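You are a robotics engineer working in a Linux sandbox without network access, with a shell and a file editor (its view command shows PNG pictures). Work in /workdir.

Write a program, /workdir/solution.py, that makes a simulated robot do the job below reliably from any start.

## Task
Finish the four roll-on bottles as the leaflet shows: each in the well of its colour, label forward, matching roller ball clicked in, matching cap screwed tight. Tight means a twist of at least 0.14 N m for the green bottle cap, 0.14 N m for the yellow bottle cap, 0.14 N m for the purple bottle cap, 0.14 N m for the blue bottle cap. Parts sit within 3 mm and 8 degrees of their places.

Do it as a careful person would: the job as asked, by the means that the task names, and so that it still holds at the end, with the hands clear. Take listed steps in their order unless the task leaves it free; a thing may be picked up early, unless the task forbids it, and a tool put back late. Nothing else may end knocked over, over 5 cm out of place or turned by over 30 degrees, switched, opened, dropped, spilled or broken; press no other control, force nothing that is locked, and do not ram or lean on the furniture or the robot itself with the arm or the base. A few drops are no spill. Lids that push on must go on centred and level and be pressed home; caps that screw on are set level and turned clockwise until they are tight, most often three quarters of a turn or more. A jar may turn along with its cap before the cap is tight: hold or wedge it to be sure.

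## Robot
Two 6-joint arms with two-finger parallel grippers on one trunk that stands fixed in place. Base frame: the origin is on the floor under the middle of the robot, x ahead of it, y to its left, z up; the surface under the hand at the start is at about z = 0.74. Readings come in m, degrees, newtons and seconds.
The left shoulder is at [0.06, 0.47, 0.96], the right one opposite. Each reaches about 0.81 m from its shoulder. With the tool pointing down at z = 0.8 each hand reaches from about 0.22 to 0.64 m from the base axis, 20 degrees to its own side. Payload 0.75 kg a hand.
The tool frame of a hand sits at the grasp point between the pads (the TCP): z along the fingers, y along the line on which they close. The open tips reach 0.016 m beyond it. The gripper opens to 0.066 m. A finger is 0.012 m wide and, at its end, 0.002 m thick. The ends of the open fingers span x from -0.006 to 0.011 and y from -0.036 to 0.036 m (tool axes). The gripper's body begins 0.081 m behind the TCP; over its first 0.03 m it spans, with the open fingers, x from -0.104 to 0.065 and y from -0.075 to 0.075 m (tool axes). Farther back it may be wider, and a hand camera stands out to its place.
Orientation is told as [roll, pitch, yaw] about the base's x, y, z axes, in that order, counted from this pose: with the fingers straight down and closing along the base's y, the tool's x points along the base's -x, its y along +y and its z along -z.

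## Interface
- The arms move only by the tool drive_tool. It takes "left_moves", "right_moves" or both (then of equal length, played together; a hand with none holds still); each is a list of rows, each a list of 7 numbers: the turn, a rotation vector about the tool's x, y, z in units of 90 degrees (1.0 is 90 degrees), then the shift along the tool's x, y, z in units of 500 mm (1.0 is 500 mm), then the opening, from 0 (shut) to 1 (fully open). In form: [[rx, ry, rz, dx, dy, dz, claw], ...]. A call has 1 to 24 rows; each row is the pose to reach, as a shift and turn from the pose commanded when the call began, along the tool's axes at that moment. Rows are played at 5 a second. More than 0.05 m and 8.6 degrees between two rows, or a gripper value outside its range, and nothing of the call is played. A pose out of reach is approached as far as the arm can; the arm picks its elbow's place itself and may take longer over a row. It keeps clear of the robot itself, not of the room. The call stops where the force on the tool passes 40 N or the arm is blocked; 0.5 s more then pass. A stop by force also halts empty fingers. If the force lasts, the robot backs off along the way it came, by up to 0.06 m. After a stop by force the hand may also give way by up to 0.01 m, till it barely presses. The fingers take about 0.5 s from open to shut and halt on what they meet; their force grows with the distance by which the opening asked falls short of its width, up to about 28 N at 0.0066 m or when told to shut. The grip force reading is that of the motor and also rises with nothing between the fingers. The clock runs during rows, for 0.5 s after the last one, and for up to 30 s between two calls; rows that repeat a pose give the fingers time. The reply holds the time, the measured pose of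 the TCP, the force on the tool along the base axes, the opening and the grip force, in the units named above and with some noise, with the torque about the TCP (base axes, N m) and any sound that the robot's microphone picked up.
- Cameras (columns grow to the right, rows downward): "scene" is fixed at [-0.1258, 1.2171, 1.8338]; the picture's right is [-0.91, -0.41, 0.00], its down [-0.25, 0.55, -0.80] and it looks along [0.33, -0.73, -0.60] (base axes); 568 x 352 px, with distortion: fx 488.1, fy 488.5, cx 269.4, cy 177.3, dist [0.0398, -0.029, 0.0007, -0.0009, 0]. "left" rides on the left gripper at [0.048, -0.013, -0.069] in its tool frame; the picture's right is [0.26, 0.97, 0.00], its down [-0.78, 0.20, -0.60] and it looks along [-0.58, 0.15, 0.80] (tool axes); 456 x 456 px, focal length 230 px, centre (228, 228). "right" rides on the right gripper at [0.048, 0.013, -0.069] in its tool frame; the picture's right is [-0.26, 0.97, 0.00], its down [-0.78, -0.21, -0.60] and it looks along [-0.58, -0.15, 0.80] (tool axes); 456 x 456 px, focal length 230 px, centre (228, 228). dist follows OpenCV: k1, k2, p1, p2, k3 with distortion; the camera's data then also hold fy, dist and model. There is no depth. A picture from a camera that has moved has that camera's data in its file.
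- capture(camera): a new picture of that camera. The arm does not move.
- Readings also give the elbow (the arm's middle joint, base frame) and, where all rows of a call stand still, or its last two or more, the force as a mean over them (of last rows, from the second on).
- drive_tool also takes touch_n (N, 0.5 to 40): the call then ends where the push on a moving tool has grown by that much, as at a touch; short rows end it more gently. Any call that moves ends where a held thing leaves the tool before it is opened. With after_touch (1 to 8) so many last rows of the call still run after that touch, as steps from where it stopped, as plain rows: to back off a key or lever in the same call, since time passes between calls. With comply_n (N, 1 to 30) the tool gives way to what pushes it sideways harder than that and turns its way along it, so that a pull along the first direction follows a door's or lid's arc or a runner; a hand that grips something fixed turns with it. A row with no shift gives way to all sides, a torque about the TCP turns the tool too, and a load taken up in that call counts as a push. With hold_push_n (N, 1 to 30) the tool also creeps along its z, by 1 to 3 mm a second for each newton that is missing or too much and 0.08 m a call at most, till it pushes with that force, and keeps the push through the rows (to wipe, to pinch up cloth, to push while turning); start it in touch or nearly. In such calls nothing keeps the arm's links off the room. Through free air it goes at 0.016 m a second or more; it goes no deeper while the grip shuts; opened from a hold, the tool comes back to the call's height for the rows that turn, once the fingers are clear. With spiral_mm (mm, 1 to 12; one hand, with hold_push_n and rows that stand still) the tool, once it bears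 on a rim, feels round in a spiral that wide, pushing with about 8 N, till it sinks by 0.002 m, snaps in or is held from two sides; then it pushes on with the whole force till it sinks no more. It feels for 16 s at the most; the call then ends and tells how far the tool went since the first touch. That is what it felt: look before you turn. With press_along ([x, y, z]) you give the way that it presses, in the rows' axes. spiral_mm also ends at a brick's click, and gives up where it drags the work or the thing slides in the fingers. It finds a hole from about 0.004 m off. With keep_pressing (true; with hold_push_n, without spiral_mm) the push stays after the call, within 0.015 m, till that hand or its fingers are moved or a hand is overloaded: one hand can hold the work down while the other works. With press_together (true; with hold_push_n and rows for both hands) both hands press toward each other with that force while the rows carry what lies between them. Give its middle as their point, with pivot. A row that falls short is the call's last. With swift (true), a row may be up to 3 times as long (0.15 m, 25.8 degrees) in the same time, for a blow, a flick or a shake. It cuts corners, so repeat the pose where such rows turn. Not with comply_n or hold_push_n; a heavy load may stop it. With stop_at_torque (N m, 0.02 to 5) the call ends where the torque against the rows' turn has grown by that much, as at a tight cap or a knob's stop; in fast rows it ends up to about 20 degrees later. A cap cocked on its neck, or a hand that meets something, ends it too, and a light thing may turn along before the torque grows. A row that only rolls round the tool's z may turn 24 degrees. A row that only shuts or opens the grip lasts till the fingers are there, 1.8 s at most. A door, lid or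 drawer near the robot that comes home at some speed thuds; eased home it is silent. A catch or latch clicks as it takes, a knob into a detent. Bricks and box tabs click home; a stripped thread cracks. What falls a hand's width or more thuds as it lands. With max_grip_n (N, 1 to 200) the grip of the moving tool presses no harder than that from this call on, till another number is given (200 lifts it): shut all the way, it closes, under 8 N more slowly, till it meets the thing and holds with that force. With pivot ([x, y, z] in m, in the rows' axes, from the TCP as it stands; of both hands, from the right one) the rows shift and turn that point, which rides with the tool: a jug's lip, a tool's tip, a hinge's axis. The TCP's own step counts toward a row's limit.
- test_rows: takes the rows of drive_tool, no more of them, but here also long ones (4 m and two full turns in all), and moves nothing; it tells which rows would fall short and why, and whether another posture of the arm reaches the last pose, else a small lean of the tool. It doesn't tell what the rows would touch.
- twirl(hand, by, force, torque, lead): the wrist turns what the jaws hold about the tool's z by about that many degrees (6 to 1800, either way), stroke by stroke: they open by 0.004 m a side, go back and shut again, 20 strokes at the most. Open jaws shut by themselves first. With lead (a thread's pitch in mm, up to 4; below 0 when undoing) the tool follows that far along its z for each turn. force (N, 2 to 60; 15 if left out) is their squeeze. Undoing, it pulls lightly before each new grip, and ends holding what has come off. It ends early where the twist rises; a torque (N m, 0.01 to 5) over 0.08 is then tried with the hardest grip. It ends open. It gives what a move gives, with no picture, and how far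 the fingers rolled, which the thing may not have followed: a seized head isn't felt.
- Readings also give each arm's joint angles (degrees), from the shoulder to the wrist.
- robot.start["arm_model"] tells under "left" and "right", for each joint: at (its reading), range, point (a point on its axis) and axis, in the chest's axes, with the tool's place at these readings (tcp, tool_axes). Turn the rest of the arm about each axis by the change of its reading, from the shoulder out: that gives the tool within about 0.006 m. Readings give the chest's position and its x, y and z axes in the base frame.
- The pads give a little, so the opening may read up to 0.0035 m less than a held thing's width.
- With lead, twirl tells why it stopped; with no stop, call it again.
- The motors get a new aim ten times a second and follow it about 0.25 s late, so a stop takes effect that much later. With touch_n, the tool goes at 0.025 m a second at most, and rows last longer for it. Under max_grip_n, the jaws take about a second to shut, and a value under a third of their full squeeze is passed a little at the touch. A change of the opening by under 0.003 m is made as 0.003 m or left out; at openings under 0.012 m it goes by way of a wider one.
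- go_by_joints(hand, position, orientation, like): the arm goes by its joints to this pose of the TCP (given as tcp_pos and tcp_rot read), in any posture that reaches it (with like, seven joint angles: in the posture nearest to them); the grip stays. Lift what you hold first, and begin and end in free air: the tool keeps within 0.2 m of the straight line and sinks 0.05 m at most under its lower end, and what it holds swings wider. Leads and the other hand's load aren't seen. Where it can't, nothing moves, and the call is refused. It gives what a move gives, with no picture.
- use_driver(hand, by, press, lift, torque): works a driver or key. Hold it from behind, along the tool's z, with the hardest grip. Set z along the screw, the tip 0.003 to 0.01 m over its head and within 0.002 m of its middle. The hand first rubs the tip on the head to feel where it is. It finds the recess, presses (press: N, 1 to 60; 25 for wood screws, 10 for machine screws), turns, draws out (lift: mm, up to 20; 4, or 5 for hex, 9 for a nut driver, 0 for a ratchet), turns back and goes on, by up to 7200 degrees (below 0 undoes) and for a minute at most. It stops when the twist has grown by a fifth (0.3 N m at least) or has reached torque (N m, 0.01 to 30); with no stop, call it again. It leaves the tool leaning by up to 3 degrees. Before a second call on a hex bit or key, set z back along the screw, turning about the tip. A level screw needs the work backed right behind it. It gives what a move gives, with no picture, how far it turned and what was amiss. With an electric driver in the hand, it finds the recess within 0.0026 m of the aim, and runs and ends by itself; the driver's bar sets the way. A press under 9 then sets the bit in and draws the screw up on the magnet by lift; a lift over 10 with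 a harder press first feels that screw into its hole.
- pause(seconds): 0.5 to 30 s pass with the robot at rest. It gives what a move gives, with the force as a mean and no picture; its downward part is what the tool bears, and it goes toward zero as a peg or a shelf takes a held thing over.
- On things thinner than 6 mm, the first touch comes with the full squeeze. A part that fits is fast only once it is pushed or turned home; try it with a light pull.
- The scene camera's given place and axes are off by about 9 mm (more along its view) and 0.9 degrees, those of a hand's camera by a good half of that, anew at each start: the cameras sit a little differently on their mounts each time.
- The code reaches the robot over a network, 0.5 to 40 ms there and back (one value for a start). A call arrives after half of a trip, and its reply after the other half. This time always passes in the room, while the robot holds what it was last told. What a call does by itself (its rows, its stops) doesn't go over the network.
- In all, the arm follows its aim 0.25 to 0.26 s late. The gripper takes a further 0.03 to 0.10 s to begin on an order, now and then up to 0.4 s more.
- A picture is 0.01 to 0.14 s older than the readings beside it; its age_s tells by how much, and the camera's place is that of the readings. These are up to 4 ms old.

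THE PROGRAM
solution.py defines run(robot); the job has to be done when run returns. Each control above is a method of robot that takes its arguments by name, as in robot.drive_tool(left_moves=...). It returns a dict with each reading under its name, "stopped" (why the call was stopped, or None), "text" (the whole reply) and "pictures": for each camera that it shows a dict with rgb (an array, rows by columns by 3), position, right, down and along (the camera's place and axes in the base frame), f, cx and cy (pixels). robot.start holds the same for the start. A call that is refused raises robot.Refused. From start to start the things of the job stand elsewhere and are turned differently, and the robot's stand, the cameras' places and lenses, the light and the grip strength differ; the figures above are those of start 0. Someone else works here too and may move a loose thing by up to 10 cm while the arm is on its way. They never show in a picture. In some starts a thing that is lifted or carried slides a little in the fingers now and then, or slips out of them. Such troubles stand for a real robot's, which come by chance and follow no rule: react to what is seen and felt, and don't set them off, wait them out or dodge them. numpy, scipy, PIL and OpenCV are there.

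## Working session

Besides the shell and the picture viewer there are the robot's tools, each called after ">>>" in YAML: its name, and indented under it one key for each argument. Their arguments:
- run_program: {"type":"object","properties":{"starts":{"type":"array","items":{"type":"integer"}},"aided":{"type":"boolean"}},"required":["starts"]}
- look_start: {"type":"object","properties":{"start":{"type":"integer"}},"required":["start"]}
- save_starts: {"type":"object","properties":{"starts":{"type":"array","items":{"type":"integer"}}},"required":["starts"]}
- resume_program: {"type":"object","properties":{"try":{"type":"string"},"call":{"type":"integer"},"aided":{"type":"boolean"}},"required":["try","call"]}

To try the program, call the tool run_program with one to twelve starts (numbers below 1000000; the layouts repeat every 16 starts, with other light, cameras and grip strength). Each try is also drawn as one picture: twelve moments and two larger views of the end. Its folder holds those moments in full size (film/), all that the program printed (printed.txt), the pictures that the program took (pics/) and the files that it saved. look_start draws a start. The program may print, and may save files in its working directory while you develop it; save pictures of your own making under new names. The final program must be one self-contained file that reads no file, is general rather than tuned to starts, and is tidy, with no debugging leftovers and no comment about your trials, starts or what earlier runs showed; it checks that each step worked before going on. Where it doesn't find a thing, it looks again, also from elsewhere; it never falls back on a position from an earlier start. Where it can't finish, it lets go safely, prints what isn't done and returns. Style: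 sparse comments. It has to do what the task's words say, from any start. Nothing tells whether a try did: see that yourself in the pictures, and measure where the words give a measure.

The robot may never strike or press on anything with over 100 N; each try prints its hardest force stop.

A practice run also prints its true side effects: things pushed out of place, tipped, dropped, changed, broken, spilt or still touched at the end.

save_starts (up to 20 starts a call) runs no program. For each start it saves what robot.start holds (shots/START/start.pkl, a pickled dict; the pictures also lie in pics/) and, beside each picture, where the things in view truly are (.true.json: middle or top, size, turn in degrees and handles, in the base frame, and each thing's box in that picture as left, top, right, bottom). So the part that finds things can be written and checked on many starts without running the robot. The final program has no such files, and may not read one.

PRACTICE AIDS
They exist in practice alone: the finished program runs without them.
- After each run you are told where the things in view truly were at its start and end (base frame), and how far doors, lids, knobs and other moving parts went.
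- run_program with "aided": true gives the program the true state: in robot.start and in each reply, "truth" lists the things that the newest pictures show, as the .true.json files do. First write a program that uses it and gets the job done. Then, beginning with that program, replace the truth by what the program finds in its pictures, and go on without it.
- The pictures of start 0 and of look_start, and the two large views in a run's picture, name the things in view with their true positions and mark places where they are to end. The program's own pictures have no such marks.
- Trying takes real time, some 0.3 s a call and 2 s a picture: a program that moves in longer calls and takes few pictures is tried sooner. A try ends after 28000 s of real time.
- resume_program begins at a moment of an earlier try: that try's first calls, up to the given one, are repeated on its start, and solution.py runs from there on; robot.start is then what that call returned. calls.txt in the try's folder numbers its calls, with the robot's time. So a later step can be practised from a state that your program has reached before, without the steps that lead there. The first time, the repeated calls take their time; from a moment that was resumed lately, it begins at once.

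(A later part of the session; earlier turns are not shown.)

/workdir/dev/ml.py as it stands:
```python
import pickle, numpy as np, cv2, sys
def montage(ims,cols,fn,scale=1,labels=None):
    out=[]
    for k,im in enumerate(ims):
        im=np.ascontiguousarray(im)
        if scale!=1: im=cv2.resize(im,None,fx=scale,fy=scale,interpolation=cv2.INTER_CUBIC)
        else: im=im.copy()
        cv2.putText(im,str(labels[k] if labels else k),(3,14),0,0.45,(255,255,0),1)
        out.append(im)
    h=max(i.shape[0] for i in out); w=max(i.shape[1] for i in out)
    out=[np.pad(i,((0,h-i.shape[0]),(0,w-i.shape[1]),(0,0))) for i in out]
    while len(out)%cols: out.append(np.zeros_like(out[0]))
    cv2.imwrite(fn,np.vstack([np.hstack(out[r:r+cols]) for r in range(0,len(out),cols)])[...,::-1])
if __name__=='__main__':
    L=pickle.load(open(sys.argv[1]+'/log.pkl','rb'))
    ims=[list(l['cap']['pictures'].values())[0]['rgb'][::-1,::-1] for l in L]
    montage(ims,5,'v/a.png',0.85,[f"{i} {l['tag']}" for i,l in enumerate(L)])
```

>>> run_program:
  starts: [0,1,2,3,5,6,7,9,10,12,14,15]
  aided: true

```text
start 0: the program ran to its end; ended at 60 s after 42 calls; force stops 0; side effects: none; picture: runs/007_start0/film.png
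truly, at the start (base frame, m): bottle rack middle [0.466, 0.049, 0.756], turned -91.0 degrees; green roll-on bottle middle [0.382, 0.087, 0.777], turned -26.0 degrees; yellow roll-on bottle middle [0.431, -0.139, 0.777], turned 155.0 degrees; purple roll-on bottle middle [0.322, 0.28, 0.777], turned 37.0 degrees; blue roll-on bottle middle [0.558, 0.153, 0.777], turned -100.0 degrees; green roller ball insert middle [0.571, -0.195, 0.748], turned -18.0 degrees; green bottle cap middle [0.509, -0.134, 0.752], turned 77.0 degrees; yellow roller ball insert middle [0.309, -0.077, 0.749], turned -117.0 degrees; yellow bottle cap middle [0.308, 0.012, 0.752], turned 50.0 degrees; purple roller ball insert middle [0.37, 0.171, 0.749], turned -48.0 degrees; purple bottle cap middle [0.331, -0.264, 0.752], turned -41.0 degrees; blue roller ball insert middle [0.497, 0.268, 0.748], turned -138.0 degrees; blue bottle cap middle [0.563, -0.267, 0.752], turned 157.0 degrees; roller holder middle [0.575, 0.01, 0.746], turned -90.0 degrees; brass collar middle [0.435, -0.335, 0.747], turned -90.0 degrees; warmer chimney middle [0.34, -0.37, 0.767], turned -90.0 degrees
truly, at the end (base frame, m): bottle rack middle [0.466, 0.049, 0.756], turned -91.0 degrees; green roll-on bottle middle [0.382, 0.087, 0.777], turned -26.0 degrees; yellow roll-on bottle middle [0.431, -0.139, 0.777], turned 155.0 degrees; purple roll-on bottle middle [0.322, 0.28, 0.777], turned 37.0 degrees; blue roll-on bottle middle [0.558, 0.153, 0.777], turned -100.0 degrees; green bottle cap middle [0.509, -0.134, 0.752], turned 77.0 degrees; yellow roller ball insert middle [0.309, -0.077, 0.749], turned -117.0 degrees; yellow bottle cap middle [0.308, 0.012, 0.752], turned 50.0 degrees; purple roller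 ball insert middle [0.37, 0.171, 0.749], turned -48.0 degrees; purple bottle cap middle [0.331, -0.264, 0.752], turned -41.0 degrees; blue roller ball insert middle [0.497, 0.268, 0.748], turned -138.0 degrees; blue bottle cap middle [0.563, -0.267, 0.752], turned 157.0 degrees; warmer chimney middle [0.34, -0.37, 0.767], turned -90.0 degrees; tea light middle [0.33, -0.46, 0.748], turned -90.0 degrees; warmer base middle [0.45, -0.44, 0.747], turned -90.0 degrees; brass collar middle [0.435, -0.335, 0.747], turned -90.0 degrees

start 1: the program ran to its end; ended at 62 s after 42 calls; force stops 0; side effects: none; picture: runs/007_start1/film.png
truly, at the start (base frame, m): bottle rack middle [0.455, -0.058, 0.756], turned -90.0 degrees; green roll-on bottle middle [0.34, -0.043, 0.777], turned -12.0 degrees; yellow roll-on bottle middle [0.675, 0.22, 0.777], turned -41.0 degrees; purple roll-on bottle middle [0.439, 0.229, 0.777], turned 44.0 degrees; blue roll-on bottle middle [0.333, 0.198, 0.777], turned 49.0 degrees; green roller ball insert middle [0.394, 0.175, 0.748], turned 129.0 degrees; green bottle cap middle [0.352, -0.246, 0.752], turned -87.0 degrees; yellow roller ball insert middle [0.545, 0.189, 0.749], turned -134.0 degrees; yellow bottle cap middle [0.545, -0.249, 0.752], turned -145.0 degrees; purple roller ball insert middle [0.457, -0.228, 0.749], turned 107.0 degrees; purple bottle cap middle [0.298, -0.302, 0.752], turned 123.0 degrees; blue roller ball insert middle [0.529, 0.103, 0.748], turned 83.0 degrees; blue bottle cap middle [0.316, 0.04, 0.752], turned 19.0 degrees; warmer chimney middle [0.34, -0.42, 0.767], turned -90.0 degrees; brass collar middle [0.435, -0.385, 0.747], turned -90.0 degrees; melting cup middle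 [0.54, -0.415, 0.762], turned -90.0 degrees
truly, at the end (base frame, m): bottle rack middle [0.455, -0.058, 0.756], turned -90.0 degrees; green roll-on bottle middle [0.34, -0.043, 0.777], turned -12.0 degrees; yellow roll-on bottle middle [0.675, 0.22, 0.777], turned -41.0 degrees; purple roll-on bottle middle [0.439, 0.229, 0.777], turned 44.0 degrees; blue roll-on bottle middle [0.333, 0.198, 0.777], turned 49.0 degrees; green roller ball insert middle [0.394, 0.175, 0.748], turned 129.0 degrees; green bottle cap middle [0.352, -0.246, 0.752], turned -87.0 degrees; yellow roller ball insert middle [0.545, 0.189, 0.749], turned -134.0 degrees; yellow bottle cap middle [0.545, -0.249, 0.752], turned -145.0 degrees; purple roller ball insert middle [0.457, -0.228, 0.749], turned 107.0 degrees; purple bottle cap middle [0.298, -0.302, 0.752], turned 123.0 degrees; blue roller ball insert middle [0.529, 0.103, 0.748], turned 83.0 degrees; blue bottle cap middle [0.316, 0.04, 0.752], turned 19.0 degrees; warmer chimney middle [0.34, -0.42, 0.767], turned -90.0 degrees; tea light middle [0.33, -0.51, 0.748], turned -90.0 degrees; brass collar middle [0.435, -0.385, 0.747], turned -90.0 degrees

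start 2: the program ran to its end; ended at 62 s after 42 calls; force stops 0; side effects: none; picture: runs/007_start2/film.png
truly, at the start (base frame, m): bottle rack middle [0.438, 0.088, 0.756], turned -89.0 degrees; green roll-on bottle middle [0.572, 0.252, 0.777], turned -157.0 degrees; yellow roll-on bottle middle [0.41, 0.317, 0.777], turned 21.0 degrees; purple roll-on bottle middle [0.52, 0.131, 0.777], turned 160.0 degrees; blue roll-on bottle middle [0.352, 0.148, 0.777], turned 52.0 degrees; green roller ball insert middle [0.525, 0.34, 0.748], turned -128.0 degrees; green bottle cap middle [0.486, -0.209, 0.752], turned -117.0 degrees; yellow roller ball insert middle [0.301, 0.107, 0.749], turned -29.0 degrees; yellow bottle cap middle [0.376, -0.212, 0.752], turned -11.0 degrees; purple roller ball insert middle [0.282, -0.061, 0.749], turned 97.0 degrees; purple bottle cap middle [0.38, -0.087, 0.752], turned -92.0 degrees; blue roller ball insert middle [0.348, 0.011, 0.748], turned 147.0 degrees; blue bottle cap middle [0.503, -0.083, 0.752], turned 109.0 degrees; warmer chimney middle [0.34, -0.32, 0.767], turned -90.0 degrees; brass collar middle [0.435, -0.285, 0.747], turned -90.0 degrees; tea light middle [0.33, -0.41, 0.748], turned -90.0 degrees
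truly, at the end (base frame, m): bottle rack middle [0.438, 0.088, 0.756], turned -89.0 degrees; green roll-on bottle middle [0.572, 0.252, 0.777], turned -157.0 degrees; yellow roll-on bottle middle [0.41, 0.317, 0.777], turned 21.0 degrees; purple roll-on bottle middle [0.52, 0.131, 0.777], turned 160.0 degrees; blue roll-on bottle middle [0.352, 0.148, 0.777], turned 52.0 degrees; green roller ball insert middle [0.525, 0.34, 0.748], turned -128.0 degrees; green bottle cap middle [0.486, -0.209, 0.752], turned -117.0 degrees; yellow bottle cap middle [0.376, -0.212, 0.752], turned -11.0 degrees; purple roller ball insert middle [0.282, -0.061, 0.749], turned 97.0 degrees; purple bottle cap middle [0.38, -0.087, 0.752], turned -92.0 degrees; blue roller ball insert middle [0.348, 0.011, 0.748], turned 147.0 degrees; blue bottle cap middle [0.503, -0.083, 0.752], turned 109.0 degrees; tea light middle [0.33, -0.41, 0.748], turned -90.0 degrees; warmer chimney middle [0.34, -0.32, 0.767], turned -90.0 degrees; warmer base middle [0.45, -0.39, 0.747], turned -90.0 degrees; brass collar middle [0.435, -0.285, 0.747], turned -90.0 degrees

start 3: the program ran to its end; ended at 62 s after 42 calls; force stops 0; side effects: none; picture: runs/007_start3/film.png
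truly, at the start (base frame, m): bottle rack middle [0.537, 0.163, 0.756], turned -89.0 degrees; green roll-on bottle middle [0.494, -0.034, 0.777], turned 98.0 degrees; yellow roll-on bottle middle [0.437, 0.214, 0.777], turned 127.0 degrees; purple roll-on bottle middle [0.336, 0.14, 0.777], turned -28.0 degrees; blue roll-on bottle middle [0.379, 0.303, 0.777], turned -135.0 degrees; green roller ball insert middle [0.594, -0.076, 0.748], turned 32.0 degrees; green bottle cap middle [0.351, -0.129, 0.752], turned 159.0 degrees; yellow roller ball insert middle [0.536, 0.331, 0.749], turned 8.0 degrees; yellow bottle cap middle [0.62, -0.213, 0.752], turned -34.0 degrees; purple roller ball insert middle [0.512, -0.081, 0.749], turned 5.0 degrees; purple bottle cap middle [0.477, -0.195, 0.752], turned 70.0 degrees; blue roller ball insert middle [0.421, -0.072, 0.748], turned 118.0 degrees; blue bottle cap middle [0.419, 0.122, 0.752], turned -163.0 degrees; warmer chimney middle [0.39, -0.32, 0.767], turned -90.0 degrees; brass collar middle [0.485, -0.285, 0.747], turned -90.0 degrees; tea light middle [0.38, -0.41, 0.748], turned -90.0 degrees
truly, at the end (base frame, m): bottle rack middle [0.537, 0.163, 0.756], turned -89.0 degrees; green roll-on bottle middle [0.494, -0.034, 0.777], turned 98.0 degrees; yellow roll-on bottle middle [0.437, 0.214, 0.777], turned 127.0 degrees; purple roll-on bottle middle [0.336, 0.14, 0.777], turned -28.0 degrees; blue roll-on bottle middle [0.379, 0.303, 0.777], turned -135.0 degrees; green roller ball insert middle [0.594, -0.076, 0.748], turned 32.0 degrees; yellow roller ball insert middle [0.536, 0.331, 0.749], turned 8.0 degrees; purple roller ball insert middle [0.512, -0.081, 0.749], turned 5.0 degrees; blue roller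 ball insert middle [0.421, -0.072, 0.748], turned 118.0 degrees; blue bottle cap middle [0.419, 0.122, 0.752], turned -163.0 degrees; tea light middle [0.38, -0.41, 0.748], turned -90.0 degrees; warmer chimney middle [0.39, -0.32, 0.767], turned -90.0 degrees; warmer base middle [0.5, -0.39, 0.747], turned -90.0 degrees; brass collar middle [0.485, -0.285, 0.747], turned -90.0 degrees; melting cup middle [0.59, -0.315, 0.762], turned -90.0 degrees; melting cup lid middle [0.615, -0.41, 0.755], turned -90.0 degrees

start 5: the program ran to its end; ended at 62 s after 42 calls; force stops 0; side effects: none; picture: runs/007_start5/film.png
truly, at the start (base frame, m): bottle rack middle [0.495, 0.09, 0.756], turned -88.0 degrees; green roll-on bottle middle [0.459, 0.316, 0.777], turned 93.0 degrees; yellow roll-on bottle middle [0.58, -0.056, 0.777], turned 129.0 degrees; purple roll-on bottle middle [0.595, 0.289, 0.777], turned -162.0 degrees; blue roll-on bottle middle [0.379, 0.209, 0.777], turned 48.0 degrees; green roller ball insert middle [0.324, 0.207, 0.748], turned 127.0 degrees; green bottle cap middle [0.41, -0.061, 0.752], turned -71.0 degrees; yellow roller ball insert middle [0.536, 0.268, 0.749], turned 158.0 degrees; yellow bottle cap middle [0.33, 0.141, 0.752], turned 10.0 degrees; purple roller ball insert middle [0.402, 0.308, 0.749], turned -22.0 degrees; purple bottle cap middle [0.572, 0.062, 0.752], turned -162.0 degrees; blue roller ball insert middle [0.498, 0.378, 0.748], turned -148.0 degrees; blue bottle cap middle [0.375, 0.029, 0.752], turned -176.0 degrees; warmer chimney middle [0.39, -0.27, 0.767], turned -90.0 degrees; brass collar middle [0.485, -0.235, 0.747], turned -90.0 degrees; roller holder middle [0.625, 0.11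, 0.746], turned -90.0 degrees
truly, at the end (base frame, m): bottle rack middle [0.495, 0.09, 0.756], turned -88.0 degrees; green roll-on bottle middle [0.459, 0.316, 0.777], turned 93.0 degrees; yellow roll-on bottle middle [0.58, -0.056, 0.777], turned 129.0 degrees; purple roll-on bottle middle [0.595, 0.289, 0.777], turned -162.0 degrees; blue roll-on bottle middle [0.379, 0.209, 0.777], turned 48.0 degrees; green roller ball insert middle [0.324, 0.207, 0.748], turned 127.0 degrees; green bottle cap middle [0.41, -0.061, 0.752], turned -71.0 degrees; yellow roller ball insert middle [0.536, 0.268, 0.749], turned 158.0 degrees; yellow bottle cap middle [0.33, 0.141, 0.752], turned 10.0 degrees; purple roller ball insert middle [0.402, 0.308, 0.749], turned -22.0 degrees; purple bottle cap middle [0.572, 0.062, 0.752], turned -162.0 degrees; blue roller ball insert middle [0.498, 0.378, 0.748], turned -148.0 degrees; blue bottle cap middle [0.375, 0.029, 0.752], turned -176.0 degrees; tea light middle [0.38, -0.36, 0.748], turned -90.0 degrees; warmer chimney middle [0.39, -0.27, 0.767], turned -90.0 degrees; warmer base middle [0.5, -0.34, 0.747], turned -90.0 degrees

start 6: the program ran to its end; ended at 60 s after 42 calls; force stops 0; side effects: none; picture: runs/007_start6/film.png
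truly, at the start (base frame, m): bottle rack middle [0.455, 0.042, 0.756], turned 0.0 degrees; green roll-on bottle middle [0.528, 0.167, 0.777], turned -11.0 degrees; yellow roll-on bottle middle [0.534, 0.221, 0.777], turned 144.0 degrees; purple roll-on bottle middle [0.407, 0.148, 0.777], turned 34.0 degrees; blue roll-on bottle middle [0.392, 0.201, 0.777], turned 84.0 degrees; green roller ball insert middle [0.507, -0.127, 0.748], turned 51.0 degrees; green bottle cap middle [0.347, -0.159, 0.752], turned -136.0 degrees; yellow roller ball insert middle [0.546, -0.075, 0.749], turned 19.0 degrees; yellow bottle cap middle [0.461, -0.048, 0.752], turned -131.0 degrees; purple roller ball insert middle [0.59, -0.151, 0.749], turned -63.0 degrees; purple bottle cap middle [0.41, -0.273, 0.752], turned 148.0 degrees; blue roller ball insert middle [0.358, -0.255, 0.748], turned -76.0 degrees; blue bottle cap middle [0.51, -0.242, 0.752], turned 172.0 degrees; warmer chimney middle [0.39, -0.37, 0.767], turned -90.0 degrees; brass collar middle [0.485, -0.335, 0.747], turned -90.0 degrees; warmer base middle [0.5, -0.44, 0.747], turned -90.0 degrees
truly, at the end (base frame, m): bottle rack middle [0.455, 0.042, 0.756], turned 0.0 degrees; green roll-on bottle middle [0.528, 0.167, 0.777], turned -11.0 degrees; yellow roll-on bottle middle [0.534, 0.221, 0.777], turned 144.0 degrees; purple roll-on bottle middle [0.407, 0.148, 0.777], turned 34.0 degrees; blue roll-on bottle middle [0.392, 0.201, 0.777], turned 84.0 degrees; green roller ball insert middle [0.507, -0.127, 0.748], turned 51.0 degrees; green bottle cap middle [0.347, -0.159, 0.752], turned -136.0 degrees; yellow roller ball insert middle [0.546, -0.075, 0.749], turned 19.0 degrees; yellow bottle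 cap middle [0.461, -0.048, 0.752], turned -131.0 degrees; purple roller ball insert middle [0.59, -0.151, 0.749], turned -63.0 degrees; purple bottle cap middle [0.41, -0.273, 0.752], turned 148.0 degrees; blue roller ball insert middle [0.358, -0.255, 0.748], turned -76.0 degrees; blue bottle cap middle [0.51, -0.242, 0.752], turned 172.0 degrees; warmer chimney middle [0.39, -0.37, 0.767], turned -90.0 degrees; tea light middle [0.38, -0.46, 0.748], turned -90.0 degrees; warmer base middle [0.5, -0.44, 0.747], turned -90.0 degrees

start 7: the program ran to its end; ended at 61 s after 42 calls; force stops 0; side effects: none; picture: runs/007_start7/film.png
truly, at the start (base frame, m): bottle rack middle [0.454, -0.04, 0.756], turned -90.0 degrees; green roll-on bottle middle [0.575, 0.08, 0.777], turned -107.0 degrees; yellow roll-on bottle middle [0.344, -0.012, 0.777], turned -13.0 degrees; purple roll-on bottle middle [0.501, 0.141, 0.777], turned -31.0 degrees; blue roll-on bottle middle [0.559, 0.176, 0.777], turned 24.0 degrees; green roller ball insert middle [0.526, 0.018, 0.749], turned -38.0 degrees; green bottle cap middle [0.569, -0.248, 0.752], turned 154.0 degrees; yellow roller ball insert middle [0.518, 0.095, 0.749], turned 179.0 degrees; yellow bottle cap middle [0.333, -0.304, 0.752], turned -26.0 degrees; purple roller ball insert middle [0.319, -0.204, 0.749], turned -76.0 degrees; purple bottle cap middle [0.463, -0.272, 0.752], turned 77.0 degrees; blue roller ball insert middle [0.403, -0.234, 0.748], turned -152.0 degrees; blue bottle cap middle [0.524, -0.042, 0.752], turned 85.0 degrees; brass collar middle [0.435, -0.385, 0.747], turned -90.0 degrees; warmer chimney middle [0.34, -0.42, 0.767], turned -90.0 degrees; melting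 cup middle [0.54, -0.415, 0.762], turned -90.0 degrees
truly, at the end (base frame, m): bottle rack middle [0.454, -0.04, 0.756], turned -90.0 degrees; green roll-on bottle middle [0.575, 0.08, 0.777], turned -107.0 degrees; yellow roll-on bottle middle [0.344, -0.012, 0.777], turned -13.0 degrees; purple roll-on bottle middle [0.501, 0.141, 0.777], turned -31.0 degrees; blue roll-on bottle middle [0.559, 0.176, 0.777], turned 24.0 degrees; green roller ball insert middle [0.526, 0.018, 0.749], turned -38.0 degrees; green bottle cap middle [0.569, -0.248, 0.752], turned 154.0 degrees; yellow roller ball insert middle [0.518, 0.095, 0.749], turned 179.0 degrees; yellow bottle cap middle [0.333, -0.304, 0.752], turned -26.0 degrees; purple roller ball insert middle [0.319, -0.204, 0.749], turned -76.0 degrees; purple bottle cap middle [0.463, -0.272, 0.752], turned 77.0 degrees; blue roller ball insert middle [0.403, -0.234, 0.748], turned -152.0 degrees; blue bottle cap middle [0.524, -0.042, 0.752], turned 85.0 degrees; warmer chimney middle [0.34, -0.42, 0.767], turned -90.0 degrees; tea light middle [0.33, -0.51, 0.748], turned -90.0 degrees; brass collar middle [0.435, -0.385, 0.747], turned -90.0 degrees

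start 9: the program ran to its end; ended at 61 s after 42 calls; force stops 0; side effects: none; picture: runs/007_start9/film.png
truly, at the start (base frame, m): bottle rack middle [0.411, 0.003, 0.756], turned 176.0 degrees; green roll-on bottle middle [0.403, 0.241, 0.777], turned -118.0 degrees; yellow roll-on bottle middle [0.289, 0.169, 0.777], turned -68.0 degrees; purple roll-on bottle middle [0.377, -0.093, 0.777], turned 152.0 degrees; blue roll-on bottle middle [0.566, 0.225, 0.777], turned -90.0 degrees; green roller ball insert middle [0.546, 0.135, 0.748], turned 161.0 degrees; green bottle cap middle [0.427, -0.236, 0.752], turned 47.0 degrees; yellow roller ball insert middle [0.498, -0.272, 0.749], turned -50.0 degrees; yellow bottle cap middle [0.31, -0.095, 0.752], turned -98.0 degrees; purple roller ball insert middle [0.422, 0.115, 0.749], turned -93.0 degrees; purple bottle cap middle [0.534, -0.208, 0.752], turned -44.0 degrees; blue roller ball insert middle [0.461, -0.086, 0.748], turned 100.0 degrees; blue bottle cap middle [0.55, -0.263, 0.752], turned -23.0 degrees; brass collar middle [0.435, -0.385, 0.747], turned -90.0 degrees; warmer chimney middle [0.34, -0.42, 0.767], turned -90.0 degrees; melting cup middle [0.54, -0.415, 0.762], turned -90.0 degrees
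truly, at the end (base frame, m): bottle rack middle [0.411, 0.003, 0.756], turned 176.0 degrees; green roll-on bottle middle [0.403, 0.241, 0.777], turned -118.0 degrees; yellow roll-on bottle middle [0.289, 0.169, 0.777], turned -68.0 degrees; purple roll-on bottle middle [0.377, -0.093, 0.777], turned 152.0 degrees; blue roll-on bottle middle [0.566, 0.225, 0.777], turned -90.0 degrees; green roller ball insert middle [0.546, 0.135, 0.748], turned 161.0 degrees; green bottle cap middle [0.427, -0.236, 0.752], turned 47.0 degrees; yellow roller ball insert middle [0.498, -0.272, 0.749], turned -50.0 degrees; purple roller ball insert middle [0.422, 0.115, 0.749], turned -93.0 degrees; purple bottle cap middle [0.534, -0.208, 0.752], turned -44.0 degrees; blue roller ball insert middle [0.461, -0.086, 0.748], turned 100.0 degrees; blue bottle cap middle [0.55, -0.263, 0.752], turned -23.0 degrees; warmer chimney middle [0.34, -0.42, 0.767], turned -90.0 degrees; tea light middle [0.33, -0.51, 0.748], turned -90.0 degrees; brass collar middle [0.435, -0.385, 0.747], turned -90.0 degrees; warmer base middle [0.45, -0.49, 0.747], turned -90.0 degrees

start 10: the program ran to its end; ended at 60 s after 42 calls; force stops 0; side effects: none; picture: runs/007_start10/film.png
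truly, at the start (base frame, m): bottle rack middle [0.523, 0.107, 0.756], turned -97.0 degrees; green roll-on bottle middle [0.406, -0.031, 0.777], turned 6.0 degrees; yellow roll-on bottle middle [0.369, 0.041, 0.777], turned 40.0 degrees; purple roll-on bottle middle [0.634, 0.264, 0.777], turned 145.0 degrees; blue roll-on bottle middle [0.576, 0.316, 0.777], turned -66.0 degrees; green roller ball insert middle [0.371, 0.257, 0.748], turned 94.0 degrees; green bottle cap middle [0.384, -0.222, 0.752], turned -30.0 degrees; yellow roller ball insert middle [0.384, 0.176, 0.749], turned 76.0 degrees; yellow bottle cap middle [0.398, -0.097, 0.752], turned 140.0 degrees; purple roller ball insert middle [0.539, -0.196, 0.749], turned -149.0 degrees; purple bottle cap middle [0.482, -0.102, 0.752], turned -167.0 degrees; blue roller ball insert middle [0.321, -0.013, 0.748], turned -154.0 degrees; blue bottle cap middle [0.434, 0.165, 0.752], turned 79.0 degrees; warmer chimney middle [0.39, -0.32, 0.767], turned -90.0 degrees; brass collar middle [0.485, -0.285, 0.747], turned -90.0 degrees; tea light middle [0.38, -0.41, 0.748], turned -90.0 degrees
truly, at the end (base frame, m): bottle rack middle [0.523, 0.107, 0.756], turned -97.0 degrees; green roll-on bottle middle [0.406, -0.031, 0.777], turned 6.0 degrees; yellow roll-on bottle middle [0.369, 0.041, 0.777], turned 40.0 degrees; purple roll-on bottle middle [0.634, 0.264, 0.777], turned 145.0 degrees; blue roll-on bottle middle [0.576, 0.316, 0.777], turned -66.0 degrees; green roller ball insert middle [0.371, 0.257, 0.748], turned 94.0 degrees; green bottle cap middle [0.384, -0.222, 0.752], turned -30.0 degrees; yellow roller ball insert middle [0.384, 0.176, 0.749], turned 76.0 degrees; yellow bottle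 cap middle [0.398, -0.097, 0.752], turned 140.0 degrees; purple roller ball insert middle [0.539, -0.196, 0.749], turned -149.0 degrees; purple bottle cap middle [0.482, -0.102, 0.752], turned -167.0 degrees; blue roller ball insert middle [0.321, -0.013, 0.748], turned -154.0 degrees; blue bottle cap middle [0.434, 0.165, 0.752], turned 79.0 degrees; tea light middle [0.38, -0.41, 0.748], turned -90.0 degrees; warmer chimney middle [0.39, -0.32, 0.767], turned -90.0 degrees; warmer base middle [0.5, -0.39, 0.747], turned -90.0 degrees

start 12: the program ran to its end; ended at 61 s after 42 calls; force stops 0; side effects: none; picture: runs/007_start12/film.png
truly, at the start (base frame, m): bottle rack middle [0.494, -0.014, 0.756], turned 98.0 degrees; green roll-on bottle middle [0.587, 0.114, 0.777], turned 104.0 degrees; yellow roll-on bottle middle [0.355, 0.203, 0.777], turned -13.0 degrees; purple roll-on bottle middle [0.484, 0.222, 0.777], turned -144.0 degrees; blue roll-on bottle middle [0.564, 0.228, 0.777], turned 111.0 degrees; green roller ball insert middle [0.363, -0.231, 0.748], turned 94.0 degrees; green bottle cap middle [0.616, -0.19, 0.752], turned -29.0 degrees; yellow roller ball insert middle [0.473, 0.159, 0.749], turned 40.0 degrees; yellow bottle cap middle [0.463, -0.243, 0.752], turned -95.0 degrees; purple roller ball insert middle [0.455, -0.181, 0.749], turned 10.0 degrees; purple bottle cap middle [0.542, -0.196, 0.752], turned -68.0 degrees; blue roller ball insert middle [0.56, -0.275, 0.748], turned -139.0 degrees; blue bottle cap middle [0.381, -0.176, 0.752], turned -124.0 degrees; warmer chimney middle [0.39, -0.42, 0.767], turned -90.0 degrees; brass collar middle [0.485, -0.385, 0.747], turned -90.0 degrees; roller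 holder middle [0.625, -0.04, 0.746], turned -90.0 degrees
truly, at the end (base frame, m): bottle rack middle [0.494, -0.014, 0.756], turned 98.0 degrees; green roll-on bottle middle [0.587, 0.114, 0.777], turned 104.0 degrees; yellow roll-on bottle middle [0.355, 0.203, 0.777], turned -13.0 degrees; purple roll-on bottle middle [0.484, 0.222, 0.777], turned -144.0 degrees; blue roll-on bottle middle [0.564, 0.228, 0.777], turned 111.0 degrees; green roller ball insert middle [0.363, -0.231, 0.748], turned 94.0 degrees; yellow roller ball insert middle [0.473, 0.159, 0.749], turned 40.0 degrees; yellow bottle cap middle [0.463, -0.243, 0.752], turned -95.0 degrees; blue roller ball insert middle [0.56, -0.275, 0.748], turned -139.0 degrees; blue bottle cap middle [0.381, -0.176, 0.752], turned -124.0 degrees; warmer chimney middle [0.39, -0.42, 0.767], turned -90.0 degrees; tea light middle [0.38, -0.51, 0.748], turned -90.0 degrees; brass collar middle [0.485, -0.385, 0.747], turned -90.0 degrees; warmer base middle [0.5, -0.49, 0.747], turned -90.0 degrees; melting cup middle [0.59, -0.415, 0.762], turned -90.0 degrees; melting cup lid middle [0.615, -0.51, 0.755], turned -90.0 degrees

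start 14: the program ran to its end; ended at 62 s after 42 calls; force stops 0; side effects: none; picture: runs/007_start14/film.png
truly, at the start (base frame, m): bottle rack middle [0.342, 0.095, 0.756], turned -32.0 degrees; green roll-on bottle middle [0.236, 0.237, 0.777], turned 84.0 degrees; yellow roll-on bottle middle [0.615, 0.387, 0.777], turned 163.0 degrees; purple roll-on bottle middle [0.339, 0.234, 0.777], turned 57.0 degrees; blue roll-on bottle middle [0.303, 0.302, 0.777], turned -137.0 degrees; green roller ball insert middle [0.576, 0.295, 0.748], turned 78.0 degrees; green bottle cap middle [0.478, 0.25, 0.752], turned 156.0 degrees; yellow roller ball insert middle [0.419, 0.326, 0.749], turned 174.0 degrees; yellow bottle cap middle [0.399, -0.079, 0.752], turned 79.0 degrees; purple roller ball insert middle [0.399, 0.253, 0.749], turned 115.0 degrees; purple bottle cap middle [0.337, -0.057, 0.752], turned -40.0 degrees; blue roller ball insert middle [0.451, -0.071, 0.748], turned -4.0 degrees; blue bottle cap middle [0.394, -0.138, 0.752], turned 50.0 degrees; roller holder middle [0.525, 0.11, 0.746], turned -90.0 degrees; brass collar middle [0.385, -0.235, 0.747], turned -90.0 degrees; warmer chimney middle [0.29, -0.27, 0.767], turned -90.0 degrees
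truly, at the end (base frame, m): bottle rack middle [0.342, 0.095, 0.756], turned -32.0 degrees; green roll-on bottle middle [0.236, 0.237, 0.777], turned 84.0 degrees; yellow roll-on bottle middle [0.615, 0.387, 0.777], turned 163.0 degrees; purple roll-on bottle middle [0.339, 0.234, 0.777], turned 57.0 degrees; blue roll-on bottle middle [0.303, 0.302, 0.777], turned -137.0 degrees; green roller ball insert middle [0.576, 0.295, 0.748], turned 78.0 degrees; green bottle cap middle [0.478, 0.25, 0.752], turned 156.0 degrees; yellow roller ball insert middle [0.419, 0.326, 0.749], turned 174.0 degrees; yellow bottle cap middle [0.399, -0.079, 0.752], turned 79.0 degrees; purple roller ball insert middle [0.399, 0.253, 0.749], turned 115.0 degrees; purple bottle cap middle [0.337, -0.057, 0.752], turned -40.0 degrees; blue roller ball insert middle [0.451, -0.071, 0.748], turned -4.0 degrees; blue bottle cap middle [0.394, -0.138, 0.752], turned 50.0 degrees; tea light middle [0.28, -0.36, 0.748], turned -90.0 degrees; warmer chimney middle [0.29, -0.27, 0.767], turned -90.0 degrees; warmer base middle [0.4, -0.34, 0.747], turned -90.0 degrees

start 15: the program ran to its end; ended at 60 s after 42 calls; force stops 0; side effects: none; picture: runs/007_start15/film.png
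truly, at the start (base frame, m): bottle rack middle [0.377, 0.026, 0.756], turned 115.0 degrees; green roll-on bottle middle [0.4, 0.276, 0.777], turned 178.0 degrees; yellow roll-on bottle middle [0.569, 0.164, 0.777], turned 24.0 degrees; purple roll-on bottle middle [0.317, 0.209, 0.777], turned -76.0 degrees; blue roll-on bottle middle [0.502, 0.259, 0.777], turned -72.0 degrees; green roller ball insert middle [0.386, 0.178, 0.748], turned -150.0 degrees; green bottle cap middle [0.502, 0.102, 0.752], turned -151.0 degrees; yellow roller ball insert middle [0.472, 0.196, 0.749], turned -51.0 degrees; yellow bottle cap middle [0.51, -0.18, 0.752], turned -178.0 degrees; purple roller ball insert middle [0.495, -0.032, 0.749], turned 55.0 degrees; purple bottle cap middle [0.358, -0.248, 0.752], turned -120.0 degrees; blue roller ball insert middle [0.576, -0.15, 0.748], turned 101.0 degrees; blue bottle cap middle [0.427, -0.237, 0.752], turned 60.0 degrees; warmer chimney middle [0.34, -0.37, 0.767], turned -90.0 degrees; brass collar middle [0.435, -0.335, 0.747], turned -90.0 degrees; roller holder middle [0.575, 0.01, 0.746], turned -90.0 degrees
truly, at the end (base frame, m): bottle rack middle [0.377, 0.026, 0.756], turned 115.0 degrees; green roll-on bottle middle [0.4, 0.276, 0.777], turned 178.0 degrees; yellow roll-on bottle middle [0.569, 0.164, 0.777], turned 24.0 degrees; purple roll-on bottle middle [0.317, 0.209, 0.777], turned -76.0 degrees; blue roll-on bottle middle [0.502, 0.259, 0.777], turned -72.0 degrees; green roller ball insert middle [0.386, 0.178, 0.748], turned -150.0 degrees; green bottle cap middle [0.502, 0.102, 0.752], turned -151.0 degrees; yellow roller ball insert middle [0.472, 0.196, 0.749], turned -51.0 degrees; yellow bottle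 cap middle [0.51, -0.18, 0.752], turned -178.0 degrees; purple roller ball insert middle [0.495, -0.032, 0.749], turned 55.0 degrees; purple bottle cap middle [0.358, -0.248, 0.752], turned -120.0 degrees; blue roller ball insert middle [0.576, -0.15, 0.748], turned 101.0 degrees; blue bottle cap middle [0.427, -0.237, 0.752], turned 60.0 degrees; warmer chimney middle [0.34, -0.37, 0.767], turned -90.0 degrees; tea light middle [0.33, -0.46, 0.748], turned -90.0 degrees; warmer base middle [0.45, -0.44, 0.747], turned -90.0 degrees
```

```bash
cd /workdir; cat > dev/sv.py <<'E'
import sys,pickle; sys.path.insert(0,'dev')
from ml import montage
L=pickle.load(open(sys.argv[1]+'/log.pkl','rb'))[:-1]
montage([list(l['cap']['pictures'].values())[0]['rgb'][::-1,::-1] for l in L],6,'v/a.png',0.7)
E
python3 dev/sv.py runs/007_start6; cat runs/007_start*/printed.txt | head; python3 -c "
import pickle
L=pickle.load(open('runs/007_start6/log.pkl','rb')); print(L[-1]['start'].keys()); print([t for l in L[:-1] for t in l['cap']['truth'] if 'leaflet' in t['name']][:3]); print(L[0]['cap']['pictures']['left'].keys())"
```

```text
dict_keys(['stopped', 'text', 'time_s', 'left_tcp_pos', 'left_tcp_rot', 'left_ft_force', 'left_wrist_torque', 'left_gripper_width', 'left_grasp_force', 'left_joint angles', 'left_elbow', 'right_tcp_pos', 'right_tcp_rot', 'right_ft_force', 'right_wrist_torque', 'right_gripper_width', 'right_grasp_force', 'right_joint angles', 'right_elbow', 'chest position', 'chest axes', 'truth', 'pictures', 'arm_model'])
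[]
dict_keys(['position', 'right', 'down', 'along', 'f', 'cx', 'cy', 'age_s', 'rgb'])
```

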